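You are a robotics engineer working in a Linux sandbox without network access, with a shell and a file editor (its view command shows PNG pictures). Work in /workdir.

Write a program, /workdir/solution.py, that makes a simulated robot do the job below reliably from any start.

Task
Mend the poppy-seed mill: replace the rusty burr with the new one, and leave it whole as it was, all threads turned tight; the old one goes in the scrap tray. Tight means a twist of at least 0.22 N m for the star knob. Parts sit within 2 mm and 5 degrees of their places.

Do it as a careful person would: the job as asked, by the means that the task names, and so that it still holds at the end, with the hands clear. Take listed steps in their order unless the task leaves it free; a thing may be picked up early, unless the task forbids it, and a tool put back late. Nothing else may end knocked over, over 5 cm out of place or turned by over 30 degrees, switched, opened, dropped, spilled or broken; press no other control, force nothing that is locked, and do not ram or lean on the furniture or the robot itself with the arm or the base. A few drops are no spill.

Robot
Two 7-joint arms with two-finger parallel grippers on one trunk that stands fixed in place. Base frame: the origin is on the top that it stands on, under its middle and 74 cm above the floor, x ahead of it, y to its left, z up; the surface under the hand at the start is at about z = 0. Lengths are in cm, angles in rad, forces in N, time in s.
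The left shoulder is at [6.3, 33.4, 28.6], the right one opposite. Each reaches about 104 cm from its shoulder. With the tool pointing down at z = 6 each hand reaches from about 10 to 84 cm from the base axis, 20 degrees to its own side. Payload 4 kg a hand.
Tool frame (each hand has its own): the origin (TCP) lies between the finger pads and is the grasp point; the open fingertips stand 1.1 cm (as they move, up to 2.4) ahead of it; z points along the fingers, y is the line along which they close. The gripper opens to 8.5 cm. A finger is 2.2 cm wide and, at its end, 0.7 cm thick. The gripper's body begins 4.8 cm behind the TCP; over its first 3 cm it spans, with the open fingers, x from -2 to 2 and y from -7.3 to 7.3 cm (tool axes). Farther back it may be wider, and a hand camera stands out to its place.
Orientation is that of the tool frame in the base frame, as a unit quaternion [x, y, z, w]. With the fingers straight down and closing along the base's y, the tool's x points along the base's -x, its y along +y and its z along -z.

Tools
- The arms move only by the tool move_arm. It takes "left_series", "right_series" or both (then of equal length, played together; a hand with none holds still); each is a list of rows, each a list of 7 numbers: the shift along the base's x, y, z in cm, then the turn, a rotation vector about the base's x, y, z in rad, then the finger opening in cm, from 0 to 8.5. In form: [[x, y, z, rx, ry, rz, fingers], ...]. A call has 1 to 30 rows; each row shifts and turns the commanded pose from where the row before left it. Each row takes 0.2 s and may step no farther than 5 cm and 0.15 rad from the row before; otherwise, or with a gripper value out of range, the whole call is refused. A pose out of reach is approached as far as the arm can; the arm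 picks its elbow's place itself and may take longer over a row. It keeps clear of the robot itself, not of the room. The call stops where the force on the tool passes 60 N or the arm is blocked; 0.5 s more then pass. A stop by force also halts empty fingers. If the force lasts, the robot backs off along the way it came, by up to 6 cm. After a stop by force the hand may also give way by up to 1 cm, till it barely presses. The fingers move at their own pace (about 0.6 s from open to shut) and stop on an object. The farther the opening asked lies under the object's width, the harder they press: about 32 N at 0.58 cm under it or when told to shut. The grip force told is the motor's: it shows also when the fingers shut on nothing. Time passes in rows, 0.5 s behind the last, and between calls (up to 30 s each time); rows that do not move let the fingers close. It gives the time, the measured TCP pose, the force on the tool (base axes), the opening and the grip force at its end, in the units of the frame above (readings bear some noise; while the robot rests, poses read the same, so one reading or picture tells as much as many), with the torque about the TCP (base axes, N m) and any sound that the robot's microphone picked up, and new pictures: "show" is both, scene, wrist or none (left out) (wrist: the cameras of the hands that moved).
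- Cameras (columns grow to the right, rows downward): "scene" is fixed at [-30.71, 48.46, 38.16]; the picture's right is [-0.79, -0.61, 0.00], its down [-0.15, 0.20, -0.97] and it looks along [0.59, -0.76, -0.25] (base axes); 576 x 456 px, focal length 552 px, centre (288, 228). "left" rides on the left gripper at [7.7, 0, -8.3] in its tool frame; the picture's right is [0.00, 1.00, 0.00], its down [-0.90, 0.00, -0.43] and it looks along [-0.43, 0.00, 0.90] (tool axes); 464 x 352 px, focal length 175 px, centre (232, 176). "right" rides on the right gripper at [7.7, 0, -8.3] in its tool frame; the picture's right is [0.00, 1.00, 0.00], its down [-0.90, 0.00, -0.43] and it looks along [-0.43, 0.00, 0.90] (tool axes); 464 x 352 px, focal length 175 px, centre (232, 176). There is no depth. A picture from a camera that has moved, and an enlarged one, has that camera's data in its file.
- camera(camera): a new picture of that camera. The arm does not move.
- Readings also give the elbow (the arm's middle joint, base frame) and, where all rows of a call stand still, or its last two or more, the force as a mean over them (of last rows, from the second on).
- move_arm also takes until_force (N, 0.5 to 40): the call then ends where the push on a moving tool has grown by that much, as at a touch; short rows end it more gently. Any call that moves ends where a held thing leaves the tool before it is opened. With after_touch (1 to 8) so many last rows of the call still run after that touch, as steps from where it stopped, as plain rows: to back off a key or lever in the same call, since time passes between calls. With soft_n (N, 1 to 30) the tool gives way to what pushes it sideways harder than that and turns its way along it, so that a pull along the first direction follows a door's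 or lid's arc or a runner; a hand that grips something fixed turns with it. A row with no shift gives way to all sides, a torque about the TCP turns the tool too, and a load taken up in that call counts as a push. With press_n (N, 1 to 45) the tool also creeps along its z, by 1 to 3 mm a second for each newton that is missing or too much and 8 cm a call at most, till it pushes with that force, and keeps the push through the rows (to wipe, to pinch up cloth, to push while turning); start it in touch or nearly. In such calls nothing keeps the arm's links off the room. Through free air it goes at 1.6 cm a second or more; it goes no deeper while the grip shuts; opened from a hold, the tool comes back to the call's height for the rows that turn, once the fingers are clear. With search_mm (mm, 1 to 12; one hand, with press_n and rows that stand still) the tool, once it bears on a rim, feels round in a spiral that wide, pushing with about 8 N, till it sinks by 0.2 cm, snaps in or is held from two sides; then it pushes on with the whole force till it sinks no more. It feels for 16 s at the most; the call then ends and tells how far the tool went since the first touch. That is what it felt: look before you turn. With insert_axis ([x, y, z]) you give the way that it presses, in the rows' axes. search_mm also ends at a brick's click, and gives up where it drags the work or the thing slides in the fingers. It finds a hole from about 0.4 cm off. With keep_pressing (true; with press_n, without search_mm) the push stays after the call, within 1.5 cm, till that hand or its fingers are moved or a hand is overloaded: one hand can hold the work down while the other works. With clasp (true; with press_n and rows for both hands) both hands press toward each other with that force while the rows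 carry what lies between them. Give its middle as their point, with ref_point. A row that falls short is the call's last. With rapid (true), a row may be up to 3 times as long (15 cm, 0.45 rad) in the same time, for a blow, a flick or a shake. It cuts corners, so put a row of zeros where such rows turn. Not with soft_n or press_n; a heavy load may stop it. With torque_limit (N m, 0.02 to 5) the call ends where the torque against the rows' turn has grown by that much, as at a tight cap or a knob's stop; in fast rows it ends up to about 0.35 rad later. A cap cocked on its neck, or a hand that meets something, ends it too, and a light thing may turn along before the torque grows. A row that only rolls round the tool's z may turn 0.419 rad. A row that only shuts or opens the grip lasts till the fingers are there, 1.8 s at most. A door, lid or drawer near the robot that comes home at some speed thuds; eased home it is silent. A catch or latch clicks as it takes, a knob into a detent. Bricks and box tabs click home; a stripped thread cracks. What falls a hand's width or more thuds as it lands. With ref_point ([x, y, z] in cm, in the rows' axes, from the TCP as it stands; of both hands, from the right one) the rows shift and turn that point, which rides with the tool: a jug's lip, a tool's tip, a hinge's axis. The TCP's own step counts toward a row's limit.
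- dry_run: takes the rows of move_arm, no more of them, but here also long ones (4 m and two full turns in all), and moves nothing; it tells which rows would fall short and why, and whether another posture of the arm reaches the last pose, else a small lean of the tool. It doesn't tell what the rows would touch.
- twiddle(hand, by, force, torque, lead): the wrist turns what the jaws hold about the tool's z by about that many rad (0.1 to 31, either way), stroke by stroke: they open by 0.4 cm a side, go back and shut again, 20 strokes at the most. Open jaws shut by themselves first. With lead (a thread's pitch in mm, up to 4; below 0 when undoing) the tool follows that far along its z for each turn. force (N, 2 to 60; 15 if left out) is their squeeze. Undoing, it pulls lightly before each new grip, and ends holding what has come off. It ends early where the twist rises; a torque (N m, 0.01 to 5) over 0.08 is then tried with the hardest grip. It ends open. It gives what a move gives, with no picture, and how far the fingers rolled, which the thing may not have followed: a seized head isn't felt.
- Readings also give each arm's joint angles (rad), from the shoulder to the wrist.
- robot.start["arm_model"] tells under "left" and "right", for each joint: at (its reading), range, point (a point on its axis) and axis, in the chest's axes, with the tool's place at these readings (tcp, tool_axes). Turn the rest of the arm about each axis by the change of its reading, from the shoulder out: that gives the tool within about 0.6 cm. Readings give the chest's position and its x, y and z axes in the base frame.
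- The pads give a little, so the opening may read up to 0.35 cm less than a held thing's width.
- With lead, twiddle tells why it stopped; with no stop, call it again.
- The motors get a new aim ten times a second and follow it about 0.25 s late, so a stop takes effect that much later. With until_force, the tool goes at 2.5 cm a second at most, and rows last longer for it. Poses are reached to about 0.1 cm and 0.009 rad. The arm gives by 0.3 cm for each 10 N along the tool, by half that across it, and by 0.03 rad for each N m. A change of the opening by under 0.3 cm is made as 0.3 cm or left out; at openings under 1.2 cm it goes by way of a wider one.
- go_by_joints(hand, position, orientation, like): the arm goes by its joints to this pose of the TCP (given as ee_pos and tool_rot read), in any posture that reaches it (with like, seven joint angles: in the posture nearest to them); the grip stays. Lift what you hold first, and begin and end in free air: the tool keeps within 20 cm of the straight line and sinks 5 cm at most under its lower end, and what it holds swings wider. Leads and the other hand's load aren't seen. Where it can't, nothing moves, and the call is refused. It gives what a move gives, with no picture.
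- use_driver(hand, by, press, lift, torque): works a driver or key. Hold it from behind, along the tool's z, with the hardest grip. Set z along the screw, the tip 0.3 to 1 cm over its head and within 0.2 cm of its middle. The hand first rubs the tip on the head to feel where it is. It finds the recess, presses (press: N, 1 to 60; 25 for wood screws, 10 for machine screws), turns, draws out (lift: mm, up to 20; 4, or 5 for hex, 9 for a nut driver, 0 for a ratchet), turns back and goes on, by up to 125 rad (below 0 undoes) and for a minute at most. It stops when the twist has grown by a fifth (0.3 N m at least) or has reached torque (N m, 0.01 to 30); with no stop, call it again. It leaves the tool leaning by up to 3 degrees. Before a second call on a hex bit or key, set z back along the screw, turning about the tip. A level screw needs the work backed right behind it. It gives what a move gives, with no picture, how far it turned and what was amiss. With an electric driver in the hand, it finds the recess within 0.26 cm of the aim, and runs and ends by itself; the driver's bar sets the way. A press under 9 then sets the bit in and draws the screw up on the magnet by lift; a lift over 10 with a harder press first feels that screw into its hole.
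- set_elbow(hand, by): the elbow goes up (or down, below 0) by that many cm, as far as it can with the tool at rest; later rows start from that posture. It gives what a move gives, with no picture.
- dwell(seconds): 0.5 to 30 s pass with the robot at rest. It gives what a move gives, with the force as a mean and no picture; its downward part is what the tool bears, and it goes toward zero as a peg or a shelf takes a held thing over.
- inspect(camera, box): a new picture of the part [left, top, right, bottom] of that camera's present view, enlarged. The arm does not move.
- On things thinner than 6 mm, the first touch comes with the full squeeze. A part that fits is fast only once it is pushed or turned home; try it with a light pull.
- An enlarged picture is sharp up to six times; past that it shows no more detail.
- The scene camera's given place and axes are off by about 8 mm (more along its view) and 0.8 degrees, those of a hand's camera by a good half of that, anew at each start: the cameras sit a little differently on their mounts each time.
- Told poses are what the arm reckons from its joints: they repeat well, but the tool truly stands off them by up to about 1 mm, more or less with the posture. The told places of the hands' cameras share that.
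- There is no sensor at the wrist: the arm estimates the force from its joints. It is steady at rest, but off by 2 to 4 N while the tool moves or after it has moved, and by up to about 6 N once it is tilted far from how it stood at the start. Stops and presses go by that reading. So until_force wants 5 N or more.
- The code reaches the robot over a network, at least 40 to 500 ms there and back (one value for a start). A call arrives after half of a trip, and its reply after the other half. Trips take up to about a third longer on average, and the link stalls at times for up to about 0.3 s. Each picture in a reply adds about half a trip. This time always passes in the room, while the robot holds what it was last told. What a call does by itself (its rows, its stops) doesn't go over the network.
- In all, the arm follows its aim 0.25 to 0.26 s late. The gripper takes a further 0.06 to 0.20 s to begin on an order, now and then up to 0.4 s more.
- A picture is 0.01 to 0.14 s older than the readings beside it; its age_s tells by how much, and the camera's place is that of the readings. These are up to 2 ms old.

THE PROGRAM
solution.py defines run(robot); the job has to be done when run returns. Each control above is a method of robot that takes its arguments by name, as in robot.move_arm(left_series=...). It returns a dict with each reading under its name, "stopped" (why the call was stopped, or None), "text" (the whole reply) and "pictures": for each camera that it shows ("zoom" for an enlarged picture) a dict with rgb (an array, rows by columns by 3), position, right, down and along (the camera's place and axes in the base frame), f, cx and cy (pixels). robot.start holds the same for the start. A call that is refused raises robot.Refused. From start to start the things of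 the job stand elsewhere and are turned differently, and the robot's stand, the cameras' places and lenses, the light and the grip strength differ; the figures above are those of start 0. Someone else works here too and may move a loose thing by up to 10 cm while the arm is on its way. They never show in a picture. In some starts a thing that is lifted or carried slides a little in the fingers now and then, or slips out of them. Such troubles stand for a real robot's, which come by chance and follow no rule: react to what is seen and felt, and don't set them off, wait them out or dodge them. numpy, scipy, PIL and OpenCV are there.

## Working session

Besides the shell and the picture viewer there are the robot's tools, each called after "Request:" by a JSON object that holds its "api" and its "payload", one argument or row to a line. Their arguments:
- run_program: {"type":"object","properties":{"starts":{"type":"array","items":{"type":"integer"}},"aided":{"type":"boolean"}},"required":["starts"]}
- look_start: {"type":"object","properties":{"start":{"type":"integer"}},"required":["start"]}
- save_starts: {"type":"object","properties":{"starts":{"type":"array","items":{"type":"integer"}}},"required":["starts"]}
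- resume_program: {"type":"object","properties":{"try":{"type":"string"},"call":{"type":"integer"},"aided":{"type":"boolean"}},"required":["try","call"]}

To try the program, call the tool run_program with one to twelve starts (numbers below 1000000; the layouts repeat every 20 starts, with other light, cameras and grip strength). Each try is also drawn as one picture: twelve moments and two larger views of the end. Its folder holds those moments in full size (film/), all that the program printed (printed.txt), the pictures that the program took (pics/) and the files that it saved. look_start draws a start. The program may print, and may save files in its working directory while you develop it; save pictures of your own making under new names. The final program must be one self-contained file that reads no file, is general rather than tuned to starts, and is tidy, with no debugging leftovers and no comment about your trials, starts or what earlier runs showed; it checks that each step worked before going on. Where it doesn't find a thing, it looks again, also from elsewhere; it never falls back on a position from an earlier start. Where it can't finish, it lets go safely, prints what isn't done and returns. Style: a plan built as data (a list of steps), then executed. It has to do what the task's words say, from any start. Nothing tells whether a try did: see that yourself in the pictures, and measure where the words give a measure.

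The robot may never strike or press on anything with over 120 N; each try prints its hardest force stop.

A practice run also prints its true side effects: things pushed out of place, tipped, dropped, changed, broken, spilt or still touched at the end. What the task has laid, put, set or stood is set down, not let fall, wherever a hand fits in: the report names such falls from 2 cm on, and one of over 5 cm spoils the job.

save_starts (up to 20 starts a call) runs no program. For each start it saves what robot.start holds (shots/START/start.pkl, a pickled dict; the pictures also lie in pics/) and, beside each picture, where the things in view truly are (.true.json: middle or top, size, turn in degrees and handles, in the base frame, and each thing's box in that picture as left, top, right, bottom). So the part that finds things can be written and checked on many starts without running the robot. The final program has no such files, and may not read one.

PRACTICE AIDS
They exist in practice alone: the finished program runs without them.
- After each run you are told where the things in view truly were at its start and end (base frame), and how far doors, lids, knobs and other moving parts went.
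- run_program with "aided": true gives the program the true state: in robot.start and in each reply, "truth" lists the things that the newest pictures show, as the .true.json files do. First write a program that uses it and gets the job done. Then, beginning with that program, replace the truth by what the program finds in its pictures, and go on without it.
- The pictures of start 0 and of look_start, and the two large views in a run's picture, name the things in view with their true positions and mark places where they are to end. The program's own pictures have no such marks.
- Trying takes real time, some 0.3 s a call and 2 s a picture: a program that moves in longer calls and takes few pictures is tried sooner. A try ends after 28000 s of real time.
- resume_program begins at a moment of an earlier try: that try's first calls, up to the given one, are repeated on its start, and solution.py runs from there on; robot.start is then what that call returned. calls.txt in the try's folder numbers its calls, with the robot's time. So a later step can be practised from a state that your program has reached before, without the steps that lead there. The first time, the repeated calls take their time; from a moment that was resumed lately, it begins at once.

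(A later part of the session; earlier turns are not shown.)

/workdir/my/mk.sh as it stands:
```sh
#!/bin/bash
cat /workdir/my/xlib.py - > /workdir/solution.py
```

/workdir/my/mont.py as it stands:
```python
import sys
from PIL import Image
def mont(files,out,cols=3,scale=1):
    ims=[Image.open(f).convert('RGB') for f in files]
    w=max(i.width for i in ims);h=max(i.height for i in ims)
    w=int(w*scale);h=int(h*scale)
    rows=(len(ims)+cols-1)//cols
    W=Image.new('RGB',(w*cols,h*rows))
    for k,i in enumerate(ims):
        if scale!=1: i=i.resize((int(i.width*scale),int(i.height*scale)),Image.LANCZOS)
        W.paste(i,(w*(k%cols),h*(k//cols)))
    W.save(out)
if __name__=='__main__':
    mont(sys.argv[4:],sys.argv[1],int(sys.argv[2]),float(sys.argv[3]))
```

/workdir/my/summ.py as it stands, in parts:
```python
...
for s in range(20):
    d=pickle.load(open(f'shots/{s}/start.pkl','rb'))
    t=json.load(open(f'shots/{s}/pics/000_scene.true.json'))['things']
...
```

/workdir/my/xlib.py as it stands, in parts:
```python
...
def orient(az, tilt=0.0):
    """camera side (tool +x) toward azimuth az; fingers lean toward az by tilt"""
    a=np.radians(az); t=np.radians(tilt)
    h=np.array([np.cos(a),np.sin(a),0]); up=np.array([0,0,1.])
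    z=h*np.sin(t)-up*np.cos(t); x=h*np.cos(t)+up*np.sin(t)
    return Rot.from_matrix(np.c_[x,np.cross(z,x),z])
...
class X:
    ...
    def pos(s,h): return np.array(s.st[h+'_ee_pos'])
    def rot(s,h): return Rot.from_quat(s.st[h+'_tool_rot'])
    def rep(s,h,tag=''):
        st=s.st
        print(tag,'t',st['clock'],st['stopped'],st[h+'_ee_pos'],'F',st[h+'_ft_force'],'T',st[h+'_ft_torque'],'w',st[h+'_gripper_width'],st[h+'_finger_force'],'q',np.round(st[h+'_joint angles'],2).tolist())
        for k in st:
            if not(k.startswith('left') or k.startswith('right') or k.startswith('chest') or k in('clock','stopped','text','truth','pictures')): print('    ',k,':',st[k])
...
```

```bash
cd /workdir; cut -c1-250 runs/009_start0/printed.txt | sed -e 's/ q \[.*//' | head -24
```

```text
by t 338.4 None [30.87, -16.12, 14.39] F [-14.9, -6.5, 7.8] T [-0.27, -0.09, 0.0] w 0.0 26.2
by t 339.8 stopped in row 4 (left hand): the force on the tool changed by as much as was asked; the commanded pose now lies on the row's line, as far along as the tool got [30.82, -16.08, 14.16] F [-1.4, -0.1, -2.8] T [-0.35, -0.09, 0.14] w 0.0 25.8 
     stopped in row 4 (left hand) : the force on the tool changed by as much as was asked; the commanded pose now lies on the row's line, as far along as the tool got
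   TR new burr [17.1, -24.8, 1.4] -131.0 0
by t 344.0 stopped in row 17 (left hand): the force on the tool changed by as much as was asked; the commanded pose now lies on the row's line, as far along as the tool got [30.87, -16.13, 9.71] F [-2.5, 0.9, 0.2] T [-0.15, -0.24, 0.34] w 0.0 25.3 q 
     stopped in row 17 (left hand) : the force on the tool changed by as much as was asked; the commanded pose now lies on the row's line, as far along as the tool got
   TR new burr [17.1, -24.8, 1.4] -131.0 0
by t 345.7 stopped in row 4 (left hand): the force on the tool changed by as much as was asked; the commanded pose now lies on the row's line, as far along as the tool got [30.88, -16.14, 9.71] F [-1.1, 1.1, -0.8] T [-0.23, -0.18, 0.18] w 0.0 26.0 q 
     stopped in row 4 (left hand) : the force on the tool changed by as much as was asked; the commanded pose now lies on the row's line, as far along as the tool got
   TR new burr [17.1, -24.8, 1.4] -131.0 0
turn t 347.5 None [30.84, -16.21, 9.71] F [-0.2, 3.6, 6.0] T [-0.27, -0.04, 0.06] w 0.0 21.8
   TR new burr [17.1, -24.8, 1.4] -131.0 0
   TR poppy-seed mill base [32.5, -15.8, 8.9] -94.0 0
turn t 349.2 None [30.89, -16.4, 9.7] F [-1.4, 5.5, 3.6] T [-0.48, -0.26, 0.06] w 0.0 26.1
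   TR new burr [17.1, -24.8, 1.4] -131.0 0
   TR poppy-seed mill base [32.5, -15.8, 8.9] -94.0 0
turn t 351.0 None [30.92, -16.5, 9.69] F [-1.5, 3.8, 5.4] T [-0.29, 0.03, 0.02] w 0.0 21.5
   TR new burr [17.1, -24.8, 1.4] -131.0 0
   TR poppy-seed mill base [32.5, -15.8, 8.9] -94.0 0
turn t 352.8 None [31.0, -16.62, 9.7] F [-2.1, 4.5, 6.9] T [-0.27, 0.01, 0.04] w 0.0 21.7
   TR new burr [17.1, -24.8, 1.4] -131.0 0
   TR poppy-seed mill base [32.5, -15.8, 8.9] -94.0 0
turn t 354.6 None [31.07, -16.77, 9.71] F [-2.3, 3.2, 3.5] T [-0.46, -0.22, 0.04] w 0.0 22.0
   TR new burr [17.1, -24.8, 1.4] -131.0 0
```

```bash
cd /workdir
my/mk.sh <<'E'
def run(robot):
    x=X(robot); h='left'; M=np.array([32.5,-15.8,0]); log=[]
    def go(p,R,h='left'):
        q0=x.st[h+'_joint angles']; p0=x.pos(h); R0=x.rot(h)
        x.go(h,p,R); log.append((h,q0,p0,R0.as_quat(),np.array(p),R.as_quat(),x.st[h+'_joint angles'],x.st[h+'_elbow']))
    r=robot.dry_run(left_series=[[0,0,-30,0,0,0,8.5],[-25,20,0,0,0,0,8.5],[-10,10,0,0,0,0,8.5]]); print(r)
    r=robot.dry_run(left_series=[[0,0,-10,0,0,0,8.5]]); print(r)
    r=robot.dry_run(left_series=[[0,-50,0,0,0,0,8.5]]); print(r)
    r=robot.dry_run(left_series=[[-45,0,-25,0,0,0,8.5]]); print(r)
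    for az in (240,300,0,60,0,300,240,300): go([40,0,38],orient(az))
    go([30,-10,30],orient(300));go([30,-10,30],orient(300,41));go([30,-10,30],orient(-10,41));go([30,-10,30],orient(30,41));go([30,-10,30],orient(-60,41));go([30,-10,30],orient(-120,41))
    go([25,10,30],orient(-120,41));go([25,10,30],orient(-120,0));go([45,10,30],orient(-60,0));go([35,30,30],orient(0,0));go([20,-20,30],orient(0,0))
    t=time.time()
    x.st=robot.go_by_joints(hand=h,position=[30,0,32],orientation=orient(-100,41).as_quat().tolist(),like=[0.5,0.5,-1,2,-1,-0.5,1]); x.rep(h,'gbj')
    x.st=robot.go_by_joints(hand=h,position=[30,0,32],orientation=orient(-100,41).as_quat().tolist(),like=[1.0,0.2,0,2,1,0.5,-1]); x.rep(h,'gbj')
    x.st=robot.go_by_joints(hand=h,position=[40,0,32],orientation=orient(90,0).as_quat().tolist(),like=[1.0,0.2,0,1.5,0,1.5,-2]); x.rep(h,'gbj')
    x.st=robot.go_by_joints(hand=h,position=[40,0,32],orientation=orient(190,0).as_quat().tolist(),like=[1.0,0.2,0,1.5,0,1.5,2]); x.rep(h,'gbj')
    print(time.time()-t)
    pickle.dump(log,open('iklog.pkl','wb'))
E
```

```text
(no output)
```

Request:
{"api": "run_program", "payload": {
  "starts": [0]
}}

```text
start 0: the program ran to its end; ended at 84 s after 27 calls; force stops 0; side effects: none; picture: runs/010_start0/film.png
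truly, at the start (base frame, cm): poppy-seed mill base middle [32.5, -15.8, 8.9], turned -94.0 degrees; new burr middle [17.4, -24.9, 1.4], turned -127.0 degrees; hopper with crank middle [33.9, -18.0, 13.0], turned -59.0 degrees; brass collar middle [32.5, -15.8, 16.4], turned -94.0 degrees; star knob middle [32.5, -15.8, 18.2], turned -94.0 degrees; rusty burr middle [32.5, -15.8, 8.6], turned -94.0 degrees; scrap top [23.7, 5.1, 0.4], turned -65.0 degrees; leaflet middle [58.1, -31.1, 13.3], turned -84.0 degrees
truly, at the end (base frame, cm): poppy-seed mill base middle [32.5, -15.8, 8.9], turned -94.0 degrees; new burr middle [17.4, -24.9, 1.4], turned -127.0 degrees; hopper with crank middle [33.9, -18.0, 13.0], turned -59.0 degrees; brass collar middle [32.5, -15.8, 16.4], turned -94.0 degrees; star knob middle [32.5, -15.8, 18.2], turned -94.0 degrees; rusty burr middle [32.5, -15.8, 8.6], turned -94.0 degrees; scrap top [23.7, 5.1, 0.4], turned -65.0 degrees; scrap tray middle [23.7, 5.1, 1.1], turned -65.0 degrees; leaflet middle [58.1, -31.1, 13.3], turned -84.0 degrees; red airlock cap middle [37.5, 26.0, 0.7], turned -90.0 degrees; yellow airlock cap middle [30.5, 26.0, 0.7], turned -90.0 degrees; blue airlock cap middle [23.5, 26.0, 0.7], turned -90.0 degrees; blue bung middle [37.5, 33.0, 1.3], turned -90.0 degrees
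 w 8.51 0.1 q [1.12, 0.42, 0.61, 1.14, -0.24, 1.65, -0.57]
go t 13.8 None [40.02, 0.03, 37.99] F [0.1, -0.2, -1.5] T [0.01, 0.11, 0.15] w 8.51 0.1 q [1.0, 0.4, 0.4, 1.14, -0.15, 1.63, 0.41]
go t 16.0 None [39.97, 0.08, 37.98] F [-0.6, 1.8, -1.6] T [-0.26, -0.07, 0.1] w 8.51 0.0 q [0.89, 0.39, 0.21, 1.14, -0.08, 1.62, 1.39]
go t 18.2 None [39.97, -0.02, 38.02] F [1.2, 0.1, -1.5] T [-0.07, 0.14, 0.08] w 8.51 0.0 q [1.02, 0.4, 0.42, 1.15, -0.16, 1.63, 0.41]
go t 19.9 None [29.96, -10.06, 29.97] F [0.6, 0.6, -1.6] T [-0.08, 0.07, 0.06] w 8.51 0.0 q [1.27, 0.46, 0.34, 1.3, -0.14, 1.4, 0.11]
go t 21.7 None [30.07, -10.0, 30.04] F [0.0, 0.0, -1.0] T [-0.11, -0.09, 0.19] w 8.51 0.0 q [1.35, 0.06, 0.31, 2.1, -0.07, 0.27, 0.06]
go t 24.4 None [30.04, -9.95, 30.05] F [0.8, 1.8, -0.3] T [-0.41, 0.06, -0.08] w 8.51 0.0 q [2.07, 0.35, 0.82, 1.81, 0.53, 0.84, -1.46]
go t 26.2 None [29.93, -10.06, 29.85] F [-0.3, 0.7, 1.1] T [-0.35, 0.22, -0.12] w 8.51 0.0 q [1.91, 0.71, 0.87, 1.31, 0.19, 1.41, -1.71]
go t 30.0 None [30.1, -9.94, 30.01] F [0.9, 0.7, -1.8] T [-0.18, -0.04, 0.04] w 8.51 0.1 q [1.55, 0.05, 0.51, 2.1, -0.08, 0.27, 0.07]
go t 33.0 None [29.95, -9.97, 30.09] F [0.8, 0.9, -1.9] T [-0.14, 0.1, 0.07] w 8.51 0.0 q [0.65, 0.35, 0.02, 1.7, -0.8, 1.14, 1.83]
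go t 34.8 None [25.04, 10.0, 30.05] F [-0.4, -0.1, -1.2] T [0.02, -0.01, 0.1] w 8.51 0.1 q [0.31, 0.07, 0.14, 2.08, -0.7, 1.35, 2.21]
go t 36.6 None [25.02, 9.96, 29.89] F [1.3, 1.4, -0.9] T [-0.18, 0.21, 0.15] w 8.51 0.2 q [0.66, 0.01, -0.22, 1.88, -0.0, 1.26, 1.22]
go t 38.8 None [45.07, 9.92, 29.95] F [-0.8, 1.3, -2.3] T [-0.23, -0.04, 0.07] w 8.51 0.2 q [0.57, 0.36, 0.07, 1.44, -0.03, 1.35, 0.54]
go t 41.1 None [34.83, 30.07, 30.08] F [1.2, -0.4, -0.7] T [0.06, 0.19, -0.07] w 8.51 0.0 q [0.4, -0.03, 0.29, 1.91, 0.01, 1.26, -0.1]
go t 45.2 None [20.18, -20.06, 30.05] F [0.9, 0.8, -1.9] T [-0.07, 0.15, 0.02] w 8.51 0.1 q [1.23, 0.61, -0.17, 1.04, 0.1, 1.5, -1.37]
gbj t 53.3 None [30.05, 0.02, 31.99] F [1.2, 0.9, -1.2] T [-0.08, 0.11, -0.06] w 8.51 0.1 q [-0.68, 0.59, -1.66, 1.98, 0.06, 0.72, 0.87]
gbj t 62.1 None [29.97, -0.01, 31.96] F [0.4, 1.2, -2.0] T [-0.15, 0.2, 0.17] w 8.51 0.1 q [2.48, -0.84, 1.23, 2.04, 0.53, 0.81, 0.38]
gbj t 70.5 None [39.96, -0.0, 32.01] F [2.4, 1.2, 0.0] T [-0.18, 0.36, 0.16] w 8.51 0.1 q [0.92, 0.4, 0.24, 1.32, -0.09, 1.43, -2.26]
gbj t 84.2 None [39.97, -0.01, 31.97] F [0.2, 1.5, -1.6] T [-0.18, 0.07, -0.03] w 8.51 0.1 q [0.79, 0.4, 0.03, 1.32, -0.01, 1.43, 2.2]
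53.08837413787842
```

```bash
cd /workdir; ls runs/010_start0; head -4 runs/010_start0/printed.txt | cut -c1-900; sed -n '5,$p' runs/010_start0/printed.txt | sed -e 's/ F \[.* q / q /' | cut -c1-150
```

```text
calls.txt
film
film.png
iklog.pkl
pics
printed.txt
solution.py
{'stopped': None, 'text': 'left hand would fall short: row 2, 3 (row 2: joint 4 at its end (1 is at the shoulder); short by 1.0 cm and 0.0 rad; no clear posture reaches the last pose from here)', 'left hand would fall short': 'row 2, 3 (row 2: joint 4 at its end (1 is at the shoulder); short by 1.0 cm and 0.0 rad; no clear posture reaches the last pose from here)', 'pictures': {}}
{'stopped': None, 'text': 'every row is in reach', 'every row is in reach': '', 'pictures': {}}
{'stopped': None, 'text': 'left hand would fall short: row 1 (row 1: joint 6 at its end (1 is at the shoulder); short by 38.0 cm and 0.0 rad; no clear posture reaches the last pose from here)', 'left hand would fall short': 'row 1 (row 1: joint 6 at its end (1 is at the shoulder); short by 38.0 cm and 0.0 rad; no clear posture reaches the last pose from here)', 'pictures': {}}
{'stopped': None, 'text': "left hand would fall short: row 1 (row 1: the arm would meet the robot's body; short by 6.9 cm and 0.0 rad; no clear posture reaches the last pose from here; it does with the tool turned by [-0.367, 0.367, 0.0] rad about the base axes)", 'left hand would fall short': "row 1 (row 1: the arm would meet the robot's body; short by 6.9 cm and 0.0 rad; no clear posture reaches the last pose from here; it does with the tool turned by [-0.367, 0.367, 0.0] rad about the base axes)", 'pictures': {}}
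go t 2.6 None [39.97, -0.04, 37.98] q [0.88, 0.39, 0.18, 1.14, -0.07, 1.62, 1.38]
go t 4.9 None [40.02, 0.03, 38.03] q [1.0, 0.4, 0.4, 1.14, -0.15, 1.63, 0.4]
go t 7.1 None [39.94, 0.1, 37.99] q [1.13, 0.42, 0.61, 1.15, -0.23, 1.64, -0.58]
go t 9.3 None [40.02, 0.05, 38.01] q [1.25, 0.45, 0.85, 1.16, -0.33, 1.66, -1.54]
go t 11.5 None [40.08, -0.07, 38.01] q [1.12, 0.42, 0.61, 1.14, -0.24, 1.65, -0.57]
go t 13.8 None [40.02, 0.03, 37.99] q [1.0, 0.4, 0.4, 1.14, -0.15, 1.63, 0.41]
go t 16.0 None [39.97, 0.08, 37.98] q [0.89, 0.39, 0.21, 1.14, -0.08, 1.62, 1.39]
go t 18.2 None [39.97, -0.02, 38.02] q [1.02, 0.4, 0.42, 1.15, -0.16, 1.63, 0.41]
go t 19.9 None [29.96, -10.06, 29.97] q [1.27, 0.46, 0.34, 1.3, -0.14, 1.4, 0.11]
go t 21.7 None [30.07, -10.0, 30.04] q [1.35, 0.06, 0.31, 2.1, -0.07, 0.27, 0.06]
go t 24.4 None [30.04, -9.95, 30.05] q [2.07, 0.35, 0.82, 1.81, 0.53, 0.84, -1.46]
go t 26.2 None [29.93, -10.06, 29.85] q [1.91, 0.71, 0.87, 1.31, 0.19, 1.41, -1.71]
go t 30.0 None [30.1, -9.94, 30.01] q [1.55, 0.05, 0.51, 2.1, -0.08, 0.27, 0.07]
go t 33.0 None [29.95, -9.97, 30.09] q [0.65, 0.35, 0.02, 1.7, -0.8, 1.14, 1.83]
go t 34.8 None [25.04, 10.0, 30.05] q [0.31, 0.07, 0.14, 2.08, -0.7, 1.35, 2.21]
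go t 36.6 None [25.02, 9.96, 29.89] q [0.66, 0.01, -0.22, 1.88, -0.0, 1.26, 1.22]
go t 38.8 None [45.07, 9.92, 29.95] q [0.57, 0.36, 0.07, 1.44, -0.03, 1.35, 0.54]
go t 41.1 None [34.83, 30.07, 30.08] q [0.4, -0.03, 0.29, 1.91, 0.01, 1.26, -0.1]
go t 45.2 None [20.18, -20.06, 30.05] q [1.23, 0.61, -0.17, 1.04, 0.1, 1.5, -1.37]
gbj t 53.3 None [30.05, 0.02, 31.99] q [-0.68, 0.59, -1.66, 1.98, 0.06, 0.72, 0.87]
gbj t 62.1 None [29.97, -0.01, 31.96] q [2.48, -0.84, 1.23, 2.04, 0.53, 0.81, 0.38]
gbj t 70.5 None [39.96, -0.0, 32.01] q [0.92, 0.4, 0.24, 1.32, -0.09, 1.43, -2.26]
gbj t 84.2 None [39.97, -0.01, 31.97] q [0.79, 0.4, 0.03, 1.32, -0.01, 1.43, 2.2]
53.08837413787842
```

```bash
cd /workdir; cat > my/kin_test.py <<'E'
import pickle,numpy as np
from scipy.spatial.transform import Rotation as Rot
st=pickle.load(open('shots/0/start.pkl','rb')); m=st['arm_model']['left']; chest=np.array(st['chest position'])
def rodr(a,t):
    K=np.array([[0,-a[2],a[1]],[a[2],0,-a[0]],[-a[1],a[0],0]]); return np.eye(3)+np.sin(t)*K+(1-np.cos(t))*K@K
P=np.array(m['point'])+chest; A=np.array(m['axis']); A/=np.linalg.norm(A,axis=1)[:,None]; at=np.array(m['at'])
def fk(q):
    R=np.eye(3); t=np.zeros(3); ps=[];ax=[]
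    for i in range(7):
        p=R@P[i]+t; a=R@A[i]; ps.append(p); ax.append(a)
        Q=rodr(a,q[i]-at[i]); R=Q@R; t=Q@(t-p)+p
    return R@(np.array(m['tcp'])+chest)+t, R@np.array(m['tool_axes']).T, np.array(ps), np.array(ax)
log=pickle.load(open('runs/010_start0/iklog.pkl','rb'))
for h,q0,p0,r0,p1,r1,q1,el in log:
    q=np.array(q0); R0=Rot.from_quat(r0); rv=(Rot.from_quat(r1)*R0.inv()).as_rotvec()
    for s in np.linspace(0,1,60):
        pt=p0+s*(p1-p0); Rt=Rot.from_rotvec(rv*s)*R0
        for it in range(2):
            p,R,ps,ax=fk(q); e=np.r_[(pt-p)/100,(Rt*Rot.from_matrix(R).inv()).as_rotvec()]
            J=np.r_[np.cross(ax,p-ps).T/100,ax.T]
            q=q+J.T@np.linalg.solve(J@J.T+1e-5*np.eye(6),e)
    print(np.round(q-q1,2),np.round(fk(np.array(q1))[0]-p1,2))
E
python3 my/kin_test.py
```

```text
[ 0.02 -0.    0.03  0.   -0.01 -0.    0.01] [-0.07 -0.03 -0.03]
[-0.   -0.   -0.01  0.    0.01 -0.   -0.  ] [ 0.02  0.06 -0.03]
[-0.    0.    0.   -0.   -0.01 -0.    0.  ] [-0.08  0.08  0.01]
[-0. -0. -0.  0. -0.  0. -0.] [-0.01 -0.01  0.01]
[ 0.01 -0.01  0.01  0.01  0.   -0.01 -0.  ] [ 0.04 -0.1   0.  ]
[ 0.   -0.   -0.    0.01  0.   -0.01 -0.01] [-0.    0.03 -0.  ]
[-0.    0.   -0.01 -0.    0.01 -0.   -0.  ] [-0.02  0.08  0.  ]
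[-0.   -0.   -0.01  0.    0.01 -0.   -0.  ] [-0.05 -0.07 -0.01]
[ 0.01 -0.    0.02  0.   -0.02 -0.    0.01] [-0.   -0.07  0.02]
[ 0.03  0.    0.03  0.    0.03  0.   -0.03] [ 0.06 -0.04  0.09]
[-0.2  -0.04 -0.29 -0.01  0.13  0.06 -0.13] [0.07 0.06 0.08]
[-0.   -0.01 -0.01  0.    0.01  0.   -0.01] [-0.07 -0.09 -0.16]
[ 0.03  0.    0.03 -0.   -0.02  0.    0.01] [0.19 0.1  0.05]
[ 0.25  0.01  0.34  0.01 -0.11  0.09  0.08] [0.   0.01 0.14]
[ 0.04  0.    0.03 -0.    0.    0.01 -0.  ] [ 0.01  0.02 -0.01]
[-0.   -0.   -0.01  0.    0.    0.    0.  ] [ 0.02 -0.02 -0.13]
[-0.02 -0.01 -0.04  0.01  0.02 -0.01 -0.02] [ 0.11 -0.03 -0.08]
[ 0.02  0.    0.02 -0.   -0.   -0.   -0.  ] [-0.18  0.02  0.06]
[-0.01 -0.   -0.02  0.01  0.01 -0.01 -0.01] [ 0.18 -0.08  0.06]
```

```bash
mkdir -p /workdir/my/src; cd /workdir
cat > my/src/10_kin.py <<'E'

# ---------------------------------------------------------------- geometry of the robot
# A pose is [x, y, z, heading, lean]: the hand camera stands on the heading's side of the
# tool, and the fingers point down, leaning toward the heading.

UP = np.array([0.0, 0.0, 1.0])
LINK_RADIUS = 5.0
HAND_BALLS = np.array([  # tool x, y, z, radius
    [0, 0, -7, 3.2], [0, 5.2, -6, 2.2], [0, -5.2, -6, 2.2], [0, 0, -11, 4.3], [0, 0, -16, 4.8],
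    [8.6, 0, -10, 3.0], [-4.6, 0, -12, 2.6], [5.2, 2.5, -18, 3.0], [5.2, -2.5, -18, 3.0]])
MAST_RODS = [((0, 0, 0), (0, 0, 7), 5.0), ((5, 0, 9.5), (-9, 0, 9.5), 3.5), ((0, 0, 9), (-17, 0, 75), 2.5)]


def tool_axes(poses):
    """Rotation matrices (tool to base) of poses."""
    heading, lean = poses[..., 3], poses[..., 4, None]
    ahead = np.stack([np.cos(heading), np.sin(heading), 0 * heading], -1)
    x = ahead * np.cos(lean) + UP * np.sin(lean)
    z = ahead * np.sin(lean) - UP * np.cos(lean)
    return np.stack([x, np.cross(z, x), z], -1)


def pose_at(place, heading, lean=0.0, point=(0, 0, 0)):
    """The pose(s) that bring a point of the tool frame to a place."""
    pose = np.stack(np.broadcast_arrays(*np.asarray(place, float).T, heading, lean), -1).astype(float)
    pose[..., :3] -= tool_axes(pose) @ np.asarray(point, float)
    return pose


def raised(pose, by):
    return pose + by * np.array([0, 0, 1.0, 0, 0])


def at_height(pose, z):
    pose = np.array(pose)
    pose[..., 2] = z
    return pose


def wrap(angle, period=2 * np.pi):
    return (angle + period / 2) % period - period / 2


def unit(vector):
    return vector / np.linalg.norm(vector, axis=-1, keepdims=True)


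def flat(heading):
    return np.array([np.cos(heading), np.sin(heading), 0.0])


def rod_balls(start, end, radius, count):
    """Balls (x, y, z, radius) strung between two points."""
    share = np.linspace(0, 1, count)[:, None]
    centres = np.asarray(start, float)[..., None, :] * (1 - share) + np.asarray(end, float)[..., None, :] * share
    return np.concatenate([centres, np.full(centres.shape[:-1] + (1,), radius)], -1)


class Chain:
    """Kinematics of one arm, for many postures at once."""

    def __init__(self, model, chest):
        self.zero = np.array(model["at"])
        self.low, self.high = np.array(model["range"]).T
        self.points = np.array(model["point"]) + chest
        self.axes = unit(np.array(model["axis"]))
        self.tcp = np.array(model["tcp"]) + chest
        self.tool = np.array(model["tool_axes"]).T
        self.skew = np.cross(np.eye(3), self.axes[:, None, :])

    def forward(self, joints):
        """TCP, tool axes, joint points and joint axes."""
        turn = np.tile(np.eye(3), (len(joints), 1, 1))
        shift = np.zeros((len(joints), 3))
        points, axes = [], []
        for k, skew in enumerate(self.skew):
            points.append(turn @ self.points[k] + shift)
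            axes.append(turn @ self.axes[k])
            angle = (joints[:, k] - self.zero[k])[:, None, None]
            turn = turn @ (np.eye(3) + np.sin(angle) * skew + (1 - np.cos(angle)) * (skew @ skew))
            shift = points[-1] - turn @ self.points[k]
        return turn @ self.tcp + shift, turn @ self.tool, np.stack(points, 1), np.stack(axes, 1)

    def step(self, joints, poses):
        """The least joint motion toward nearby poses, and how dexterous the arm is there."""
        goal = tool_axes(poses)
        for _ in range(2):
            tcp, tool, points, axes = self.forward(joints)
            error = np.concatenate([(poses[:, :3] - tcp) / 100, np.cross(tool, goal, axis=1).sum(2) / 2], 1)
            columns = np.concatenate([np.cross(axes, tcp[:, None] - points) / 100, axes], 2)
            gram = columns.transpose(0, 2, 1) @ columns + 1e-5 * np.eye(6)
            joints = joints + np.clip(columns @ np.linalg.solve(gram, error[..., None]), -0.5, 0.5)[..., 0]
        return joints, np.sqrt(np.linalg.det(gram))

    def balls(self, joints, extra=()):
        """Balls that cover the arm beyond its shoulder, the hand, and `extra` balls of the tool frame."""
        tcp, tool, points, _ = self.forward(joints)
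        hand = np.array([*HAND_BALLS, *extra])
        centres = tcp[:, None] + hand[:, :3] @ tool.transpose(0, 2, 1)
        radii = np.broadcast_to(hand[:, 3:], centres.shape[:2] + (1,))
        return np.concatenate([
            rod_balls(points[:, 2], points[:, 3], LINK_RADIUS, 4),
            rod_balls(points[:, 3], points[:, 5], LINK_RADIUS, 7),
            rod_balls(points[:, 5], points[:, 6], LINK_RADIUS, 4),
            np.concatenate([centres, radii], 2)], 1)
E
cat > my/src/00_head.py <<'E'
"""Mends the poppy-seed mill: takes it apart, scraps the rusty burr, and builds it up with the new one."""
from dataclasses import dataclass, field

import cv2
import numpy as np
from scipy import ndimage
from scipy.optimize import least_squares
from scipy.spatial.transform import Rotation

E
cat > my/ov.py <<'E'
import pickle,sys
exec(open('my/src/00_head.py').read()+open('my/src/10_kin.py').read())
ims=[]
for s in (0,7,14,18,12,19):
    st=pickle.load(open(f'shots/{s}/start.pkl','rb')); c=st['pictures']['scene']; im=c['rgb'].copy()
    B=[rod_balls(a,b,r,int(np.linalg.norm(np.subtract(a,b))/5)+2) for a,b,r in MAST_RODS]
    for h in('left','right'):
        ch=Chain(st['arm_model'][h],np.array(st['chest position'])); B.append(ch.balls(np.array([st[h+'_joint angles']]))[0])
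    for b in np.concatenate(B):
        d=b[:3]-c['position']; z=d@c['along']
        if z>5: cv2.circle(im,(int(c['cx']+c['f']*(d@c['right'])/z),int(c['cy']+c['f']*(d@c['down'])/z)),int(c['f']*b[3]/z),(0,255,0),1)
    ims.append(im)
cv2.imwrite('my/a.png',np.vstack([np.hstack(ims[:3]),np.hstack(ims[3:])])[...,::-1])
E
python3 my/ov.py
```

```text
(no output)
```

View /workdir/my/a.png

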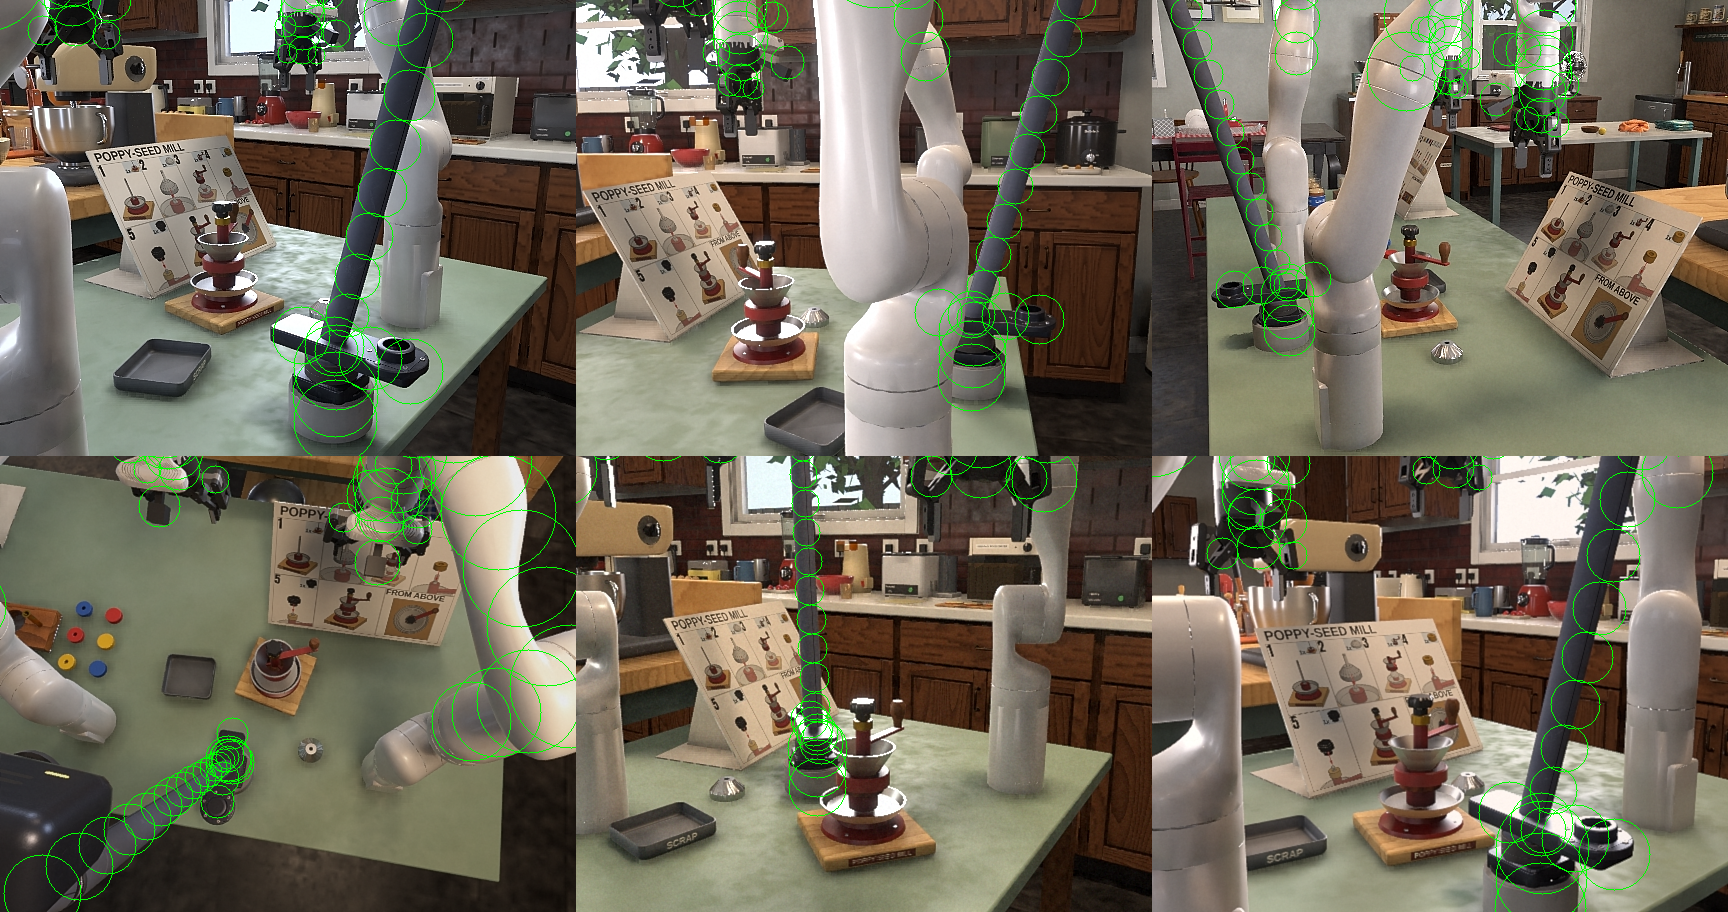

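```bash
cd /workdir; sed -i 's|^MAST_RODS = .*|MAST_RODS = [((0, 0, 0), (0, 0, 6), 5.0), ((5.5, 0, 10), (-8, 0, 10), 3.3), ((1, 0, 10), (-14, 0, 75), 2.5)]|' my/src/10_kin.py
cat > my/src/20_room.py <<'E'

# ---------------------------------------------------------------- what stands in the way

ROOM_CORNER = np.array([-40, -75, 0])
ROOM_SHAPE = (125, 150, 60)  # cells of 1 cm


def floor_cells():
    """The x and y of every cell of the table."""
    return np.stack(np.meshgrid(*(np.arange(n) + c for n, c in zip(ROOM_SHAPE[:2], ROOM_CORNER)), indexing="ij"), -1)


class Room:
    """Clearances from a height map, from balls of the robot, and from the things of the job."""

    def __init__(self, heights, balls):
        levels = np.arange(ROOM_SHAPE[2])
        taken = levels < heights[..., None]
        cells = floor_cells()
        for x, y, z, radius in balls:
            across = ((cells - (x, y)) ** 2).sum(-1)
            near = across < radius ** 2
            taken[near] |= across[near][:, None] + (levels - z) ** 2 < radius ** 2
        self.distance = ndimage.distance_transform_edt(~taken).astype(np.float32) - 0.5

    def clearance(self, balls, posts):
        """The least gap round each set of balls; posts are upright cylinders (x, y, radius, top)."""
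        index = np.moveaxis(balls[..., :3] - ROOM_CORNER, -1, 0)
        gap = ndimage.map_coordinates(self.distance, index, order=1, mode="nearest")
        for x, y, radius, top in posts:
            out, over = np.hypot(balls[..., 0] - x, balls[..., 1] - y) - radius, balls[..., 2] - top
            gap = np.minimum(gap, np.hypot(np.maximum(out, 0), np.maximum(over, 0)))
        return (gap - balls[..., 3]).min(-1)


@dataclass
class Stop:
    """A place that a hand is to visit, with the choices that it has there."""

    poses: np.ndarray            # choice, step, pose; the first step is in free air
    posts: list                  # to keep clear of on the way there
    work_posts: list             # to keep clear of in the later steps
    load: tuple = ()             # balls of what the hand carries on the way, in the tool frame
    extra_cost: np.ndarray = 0.0


@dataclass
class Route:
    cost: float
    way: np.ndarray              # poses that lead to the first stop
    choice: int
    joints: np.ndarray = field(repr=False, default=None)
    pose: np.ndarray = field(repr=False, default=None)


FINGER_BALLS = ((0, 3.5, 0.5, 2.0), (0, -3.5, 0.5, 2.0), (0, 0, 0, 2.0))


class Planner:
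    """Rehearses the arm's motion through a list of stops and keeps the choices that go best."""

    BEAM = 10
    CRUISE_HEIGHTS = (0.0, 26.0, 36.0)

    def __init__(self, chain, room):
        self.chain, self.room = chain, room

    def best(self, joints, pose, stops):
        """The cheapest Route to the first stop from which the later ones can be reached, or None."""
        routes = [Route(0.0, None, None, joints, pose)]
        for stop in stops:
            routes = self.extend(routes, stop)
            if not routes:
                return None
        return routes[0]

    def extend(self, routes, stop):
        options, ways = [], []
        for route in routes:
            for choice, poses in enumerate(stop.poses):
                short = wrap(poses[0, 3] - route.pose[3])
                lowest = max(route.pose[2], poses[0, 2])
                for turn in (short, short - np.copysign(2 * np.pi, short)):
                    steps = poses + [0, 0, 0, route.pose[3] + turn - poses[0, 3], 0]
                    for height in {max(lowest, h) for h in self.CRUISE_HEIGHTS}:
                        options.append((route, choice, 0.06 * abs(turn) + 0.02 * (height - lowest)))
                        ways.append([route.pose, at_height(route.pose, height), at_height(steps[0], height), *steps])
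        ways = np.array(ways)
        extra = np.broadcast_to(stop.extra_cost, len(stop.poses))
        cost = np.array([route.cost + detour + extra[choice] for route, choice, detour in options])
        joints = np.array([route.joints for route, _, _ in options])
        for leg in range(ways.shape[1] - 1):
            alive = np.isfinite(cost)
            if not alive.any():
                return []
            posts, balls = (stop.posts, (*FINGER_BALLS, *stop.load)) if leg < 3 else (stop.work_posts, ())
            joints[alive], strain = self.rehearse(joints[alive], ways[alive, leg], ways[alive, leg + 1], posts, balls)
            cost[alive] += strain
        kept = {}
        for k in np.argsort(cost)[:np.isfinite(cost).sum()]:
            route, choice, _ = options[k]
            first = (ways[k, 1:4], choice) if route.way is None else (route.way, route.choice)
            kept.setdefault((choice, round(ways[k, -1, 3], 1)), Route(cost[k], *first, joints[k], ways[k, -1]))
        return list(kept.values())[:self.BEAM]

    def rehearse(self, joints, start, end, posts, balls):
        """The postures after a straight leg, and its strain: infinite where it can't be done."""
        span = np.abs(end - start)
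        count = int(np.ceil(max(np.linalg.norm(span[:, :3], axis=1).max() / 3.0, span[:, 3:].max() / 0.2)))
        strain = np.zeros(len(joints))
        first_margin, first_gap = self.slack(joints, posts, balls)
        for share in np.linspace(0, 1, count + 1)[1:]:
            before = joints
            joints, dexterity = self.chain.step(joints, start + share * (end - start))
            margin, gap = self.slack(joints, posts, balls)
            here = (np.maximum(1 - margin / 0.3, 0).max(1) ** 2 + np.maximum(1 - gap / 5, 0) ** 2
                    + np.maximum(1 - dexterity / 0.04, 0) ** 2)
            barred = ((margin < np.minimum(0.04, first_margin - 0.03)).any(1) | (gap < np.minimum(0.5, first_gap - 0.3))
                      | (dexterity < 0.006) | (np.abs(joints - before).max(1) > 0.6))
            strain = np.where(barred, np.inf, np.maximum(strain, here))
        return joints, strain

    def slack(self, joints, posts, balls):
        margin = np.minimum(joints - self.chain.low, self.chain.high - joints)
        return margin, self.room.clearance(self.chain.balls(joints, balls), posts)
E
cat > my/plan_test.py <<'E'
import pickle,sys,json,time
for f in ('00_head','10_kin','20_room'): exec(open(f'my/src/{f}.py').read())
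H=np.radians(np.arange(0,360,15)); LEAN=np.radians(41); B=(-1.16,0,1.98)
def fixed_balls(chains):
    b=[rod_balls(a,e,r,int(np.linalg.norm(np.subtract(a,e))/1.5)+2) for a,e,r in MAST_RODS]
    for c in chains: b.append(rod_balls([*c.points[0,:2],0],[*c.points[0,:2],29],5.5,15))
    return np.concatenate(b)
for s in range(20):
    st=pickle.load(open(f'shots/{s}/start.pkl','rb'))
    T={}
    for c in('scene','left','right'):
        T.update({t['name']:t for t in json.load(open(f'shots/{s}/pics/000_{c}.true.json'))['things']})
    ch={h:Chain(st['arm_model'][h],np.array(st['chest position'])) for h in('left','right')}
    hm=np.zeros(ROOM_SHAPE[:2])
    if 'leaflet' in T:
        L=T['leaflet']; d=floor_cells()-L['centre'][:2]; a=np.radians(L['yaw'])
        hm[(abs(d@[np.cos(a),np.sin(a)])<21.5)&(abs(d@[-np.sin(a),np.cos(a)])<10)]=27
    room=Room(hm,fixed_balls(ch.values()))
    M=np.array(T['poppy-seed mill base']['centre'])*[1,1,0]; N=np.array(T['new burr']['centre'])*[1,1,0]; S=np.array(T['scrap']['top'])
    mill=[(*M[:2],10,2),(*M[:2],6,6),(*M[:2],0.5,18)]
    out=f'{s:2d} M{M[:2]} N{N[:2]}'
    t=time.time()
    for h in('left','right'):
        P=Planner(ch[h],room); q=np.array([st[h+'_joint angles']]); p0=np.r_[st[h+'_ee_pos'],np.pi,0]
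        p1=np.array([32,20,36,np.radians(330),0]) if h=='left' else np.array([32,-20,36,np.radians(30),0])
        q,_=P.rehearse(q,p0[None],p1[None],[],())
        def stop(pl,lift,wp):
            g=pose_at(pl,H,LEAN,B); return Stop(np.stack([raised(g,lift),g,raised(g,lift)],1),mill,wp)
        r1=P.best(q[0],p1,[stop(M+[0,0,7.2],14,[]),stop(S,8,mill)])
        r2=P.best(q[0],p1,[stop(N,8,mill),stop(M+[0,0,7.2],14,[])])
        g=pose_at(M+[0,0,15.6],np.radians(T['hopper with crank']['yaw'])+np.array([0,np.pi]))
        r3=P.best(q[0],p1,[Stop(np.stack([raised(g,12),g,raised(g,12)],1),mill,[])])
        out+=' | '+h[0]+' '+' '.join('  ---    ' if r is None else f'{r.cost:.2f}@{np.degrees(wrap(r.way[-1,3])):4.0f}' for r in(r1,r2,r3))
    print(out,round(time.time()-t,1))
E
python3 my/plan_test.py
```

```text
 0 M[ 32.5 -15.8] N[ 17.4 -24.9] | l 0.28@ -15 0.87@ -90 0.03@ -59 | r 125.10@ -45 128.11@ -90 121.62@ -59 2.3
 1 M[27.3 -9.5] N[ 11.3 -15.8] | l 0.46@ -15 1.77@ 165 0.06@ -90 | r 0.30@ -45 4.08@ 165 0.15@  90 2.4
 2 M[16.4 -9.9] N[36.6 -8.4] | l 1.39@-165 0.47@  30 0.01@ -40 | r 1.21@ 150 1.00@ -60 0.50@ -40 2.7
 3 M[37.   3.4] N[ 20.8 -23.7] | l 0.43@-135 0.23@-105 0.01@ -42 | r 0.44@ 105 1.13@-120 0.08@ -42 3.4
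 4 M[31.8 -5.7] N[ 28.9 -20.2] | l 0.70@   0 0.67@ -15 0.03@ -58 | r 0.50@ 120 0.44@ 120 0.31@ 122 2.4
 5 M[39.   9.7] N[11.7  2.9] | l 0.41@  75   ---     0.05@ -78 | r 0.40@   0 1.46@-165 0.08@ 102 2.4
 6 M[20.7 -1.2] N[ 29.6 -17.1] | l 1.50@-180 0.47@-105 0.02@ -51 | r 0.36@ 135   ---     0.26@ 129 2.1
 7 M[31.7 -2.3] N[ 29.5 -20.5] | l 0.72@   0 0.27@ -15 0.01@ -42 | r 0.33@ 120 1.48@ 120 0.08@ -42 2.7
 8 M[32.9 -3.7] N[ 17.5 -10.8] | l 0.61@-105 0.51@  15 0.07@ -50 | r 0.50@ 105   ---     0.10@ 130 2.2
 9 M[20.2 -9.3] N[ 36.  -22.5] | l 0.76@  15 0.49@ -15 0.01@ -37 | r 0.85@ 150 0.99@ -60 0.31@ -37 3.1
10 M[20.9 -5.5] N[ 29.2 -28.3] | l 0.96@  15 0.41@ -30 0.01@ -22 | r 0.49@ -45   ---     0.13@ -22 1.8
11 M[17.   5.6] N[34.1  9.9] | l 127.09@  45 125.97@  45 536.31@ -72 | r 0.30@ 135 0.40@ 105 0.08@ 108 2.2
12 M[20.2  3.8] N[  0.3 -14.2] | l 0.36@-150 0.34@ 165 0.06@ -48 | r 2.28@ -15 1.96@  15 0.08@ -48 2.7
13 M[ 13.9 -12.3] N[ 30.  -12.1] | l 1.54@-135 2.29@ -30 0.04@ -68 | r 132.78@-105   ---     123.30@ -68 1.9
14 M[25.5  1. ] N[ 26.8 -16.5] | l 0.35@-150 0.47@   0 0.03@ -57 | r 0.67@ 135   ---     0.09@ -57 2.3
15 M[19.4 -5.6] N[41.4 -5.9] | l 0.43@-180 0.26@-105 0.06@ -85 | r 1.26@ -45 0.30@ -60 0.15@  95 2.7
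16 M[32.4 -8.9] N[ 18.9 -27.6] | l 0.55@ -15 0.31@-150 0.00@ -32 | r 0.28@ -30 0.57@ 165 0.06@ -32 3.0
17 M[ 26.9 -13.5] N[ 31.8 -31.4] | l 0.34@ -15 0.87@ -30 0.06@ -72 | r   ---       ---     120.52@ -72 1.3
18 M[23.6 -6. ] N[  7.8 -16.7] | l 0.73@  15 0.80@-180 0.04@ -67 | r 1.67@ -45   ---     0.11@ 113 1.7
19 M[22.4 -2.6] N[ 32.8 -20.3] | l 0.48@-135 0.26@ -15 0.04@ -70 | r 0.46@ 135   ---     0.08@ 110 2.6
```

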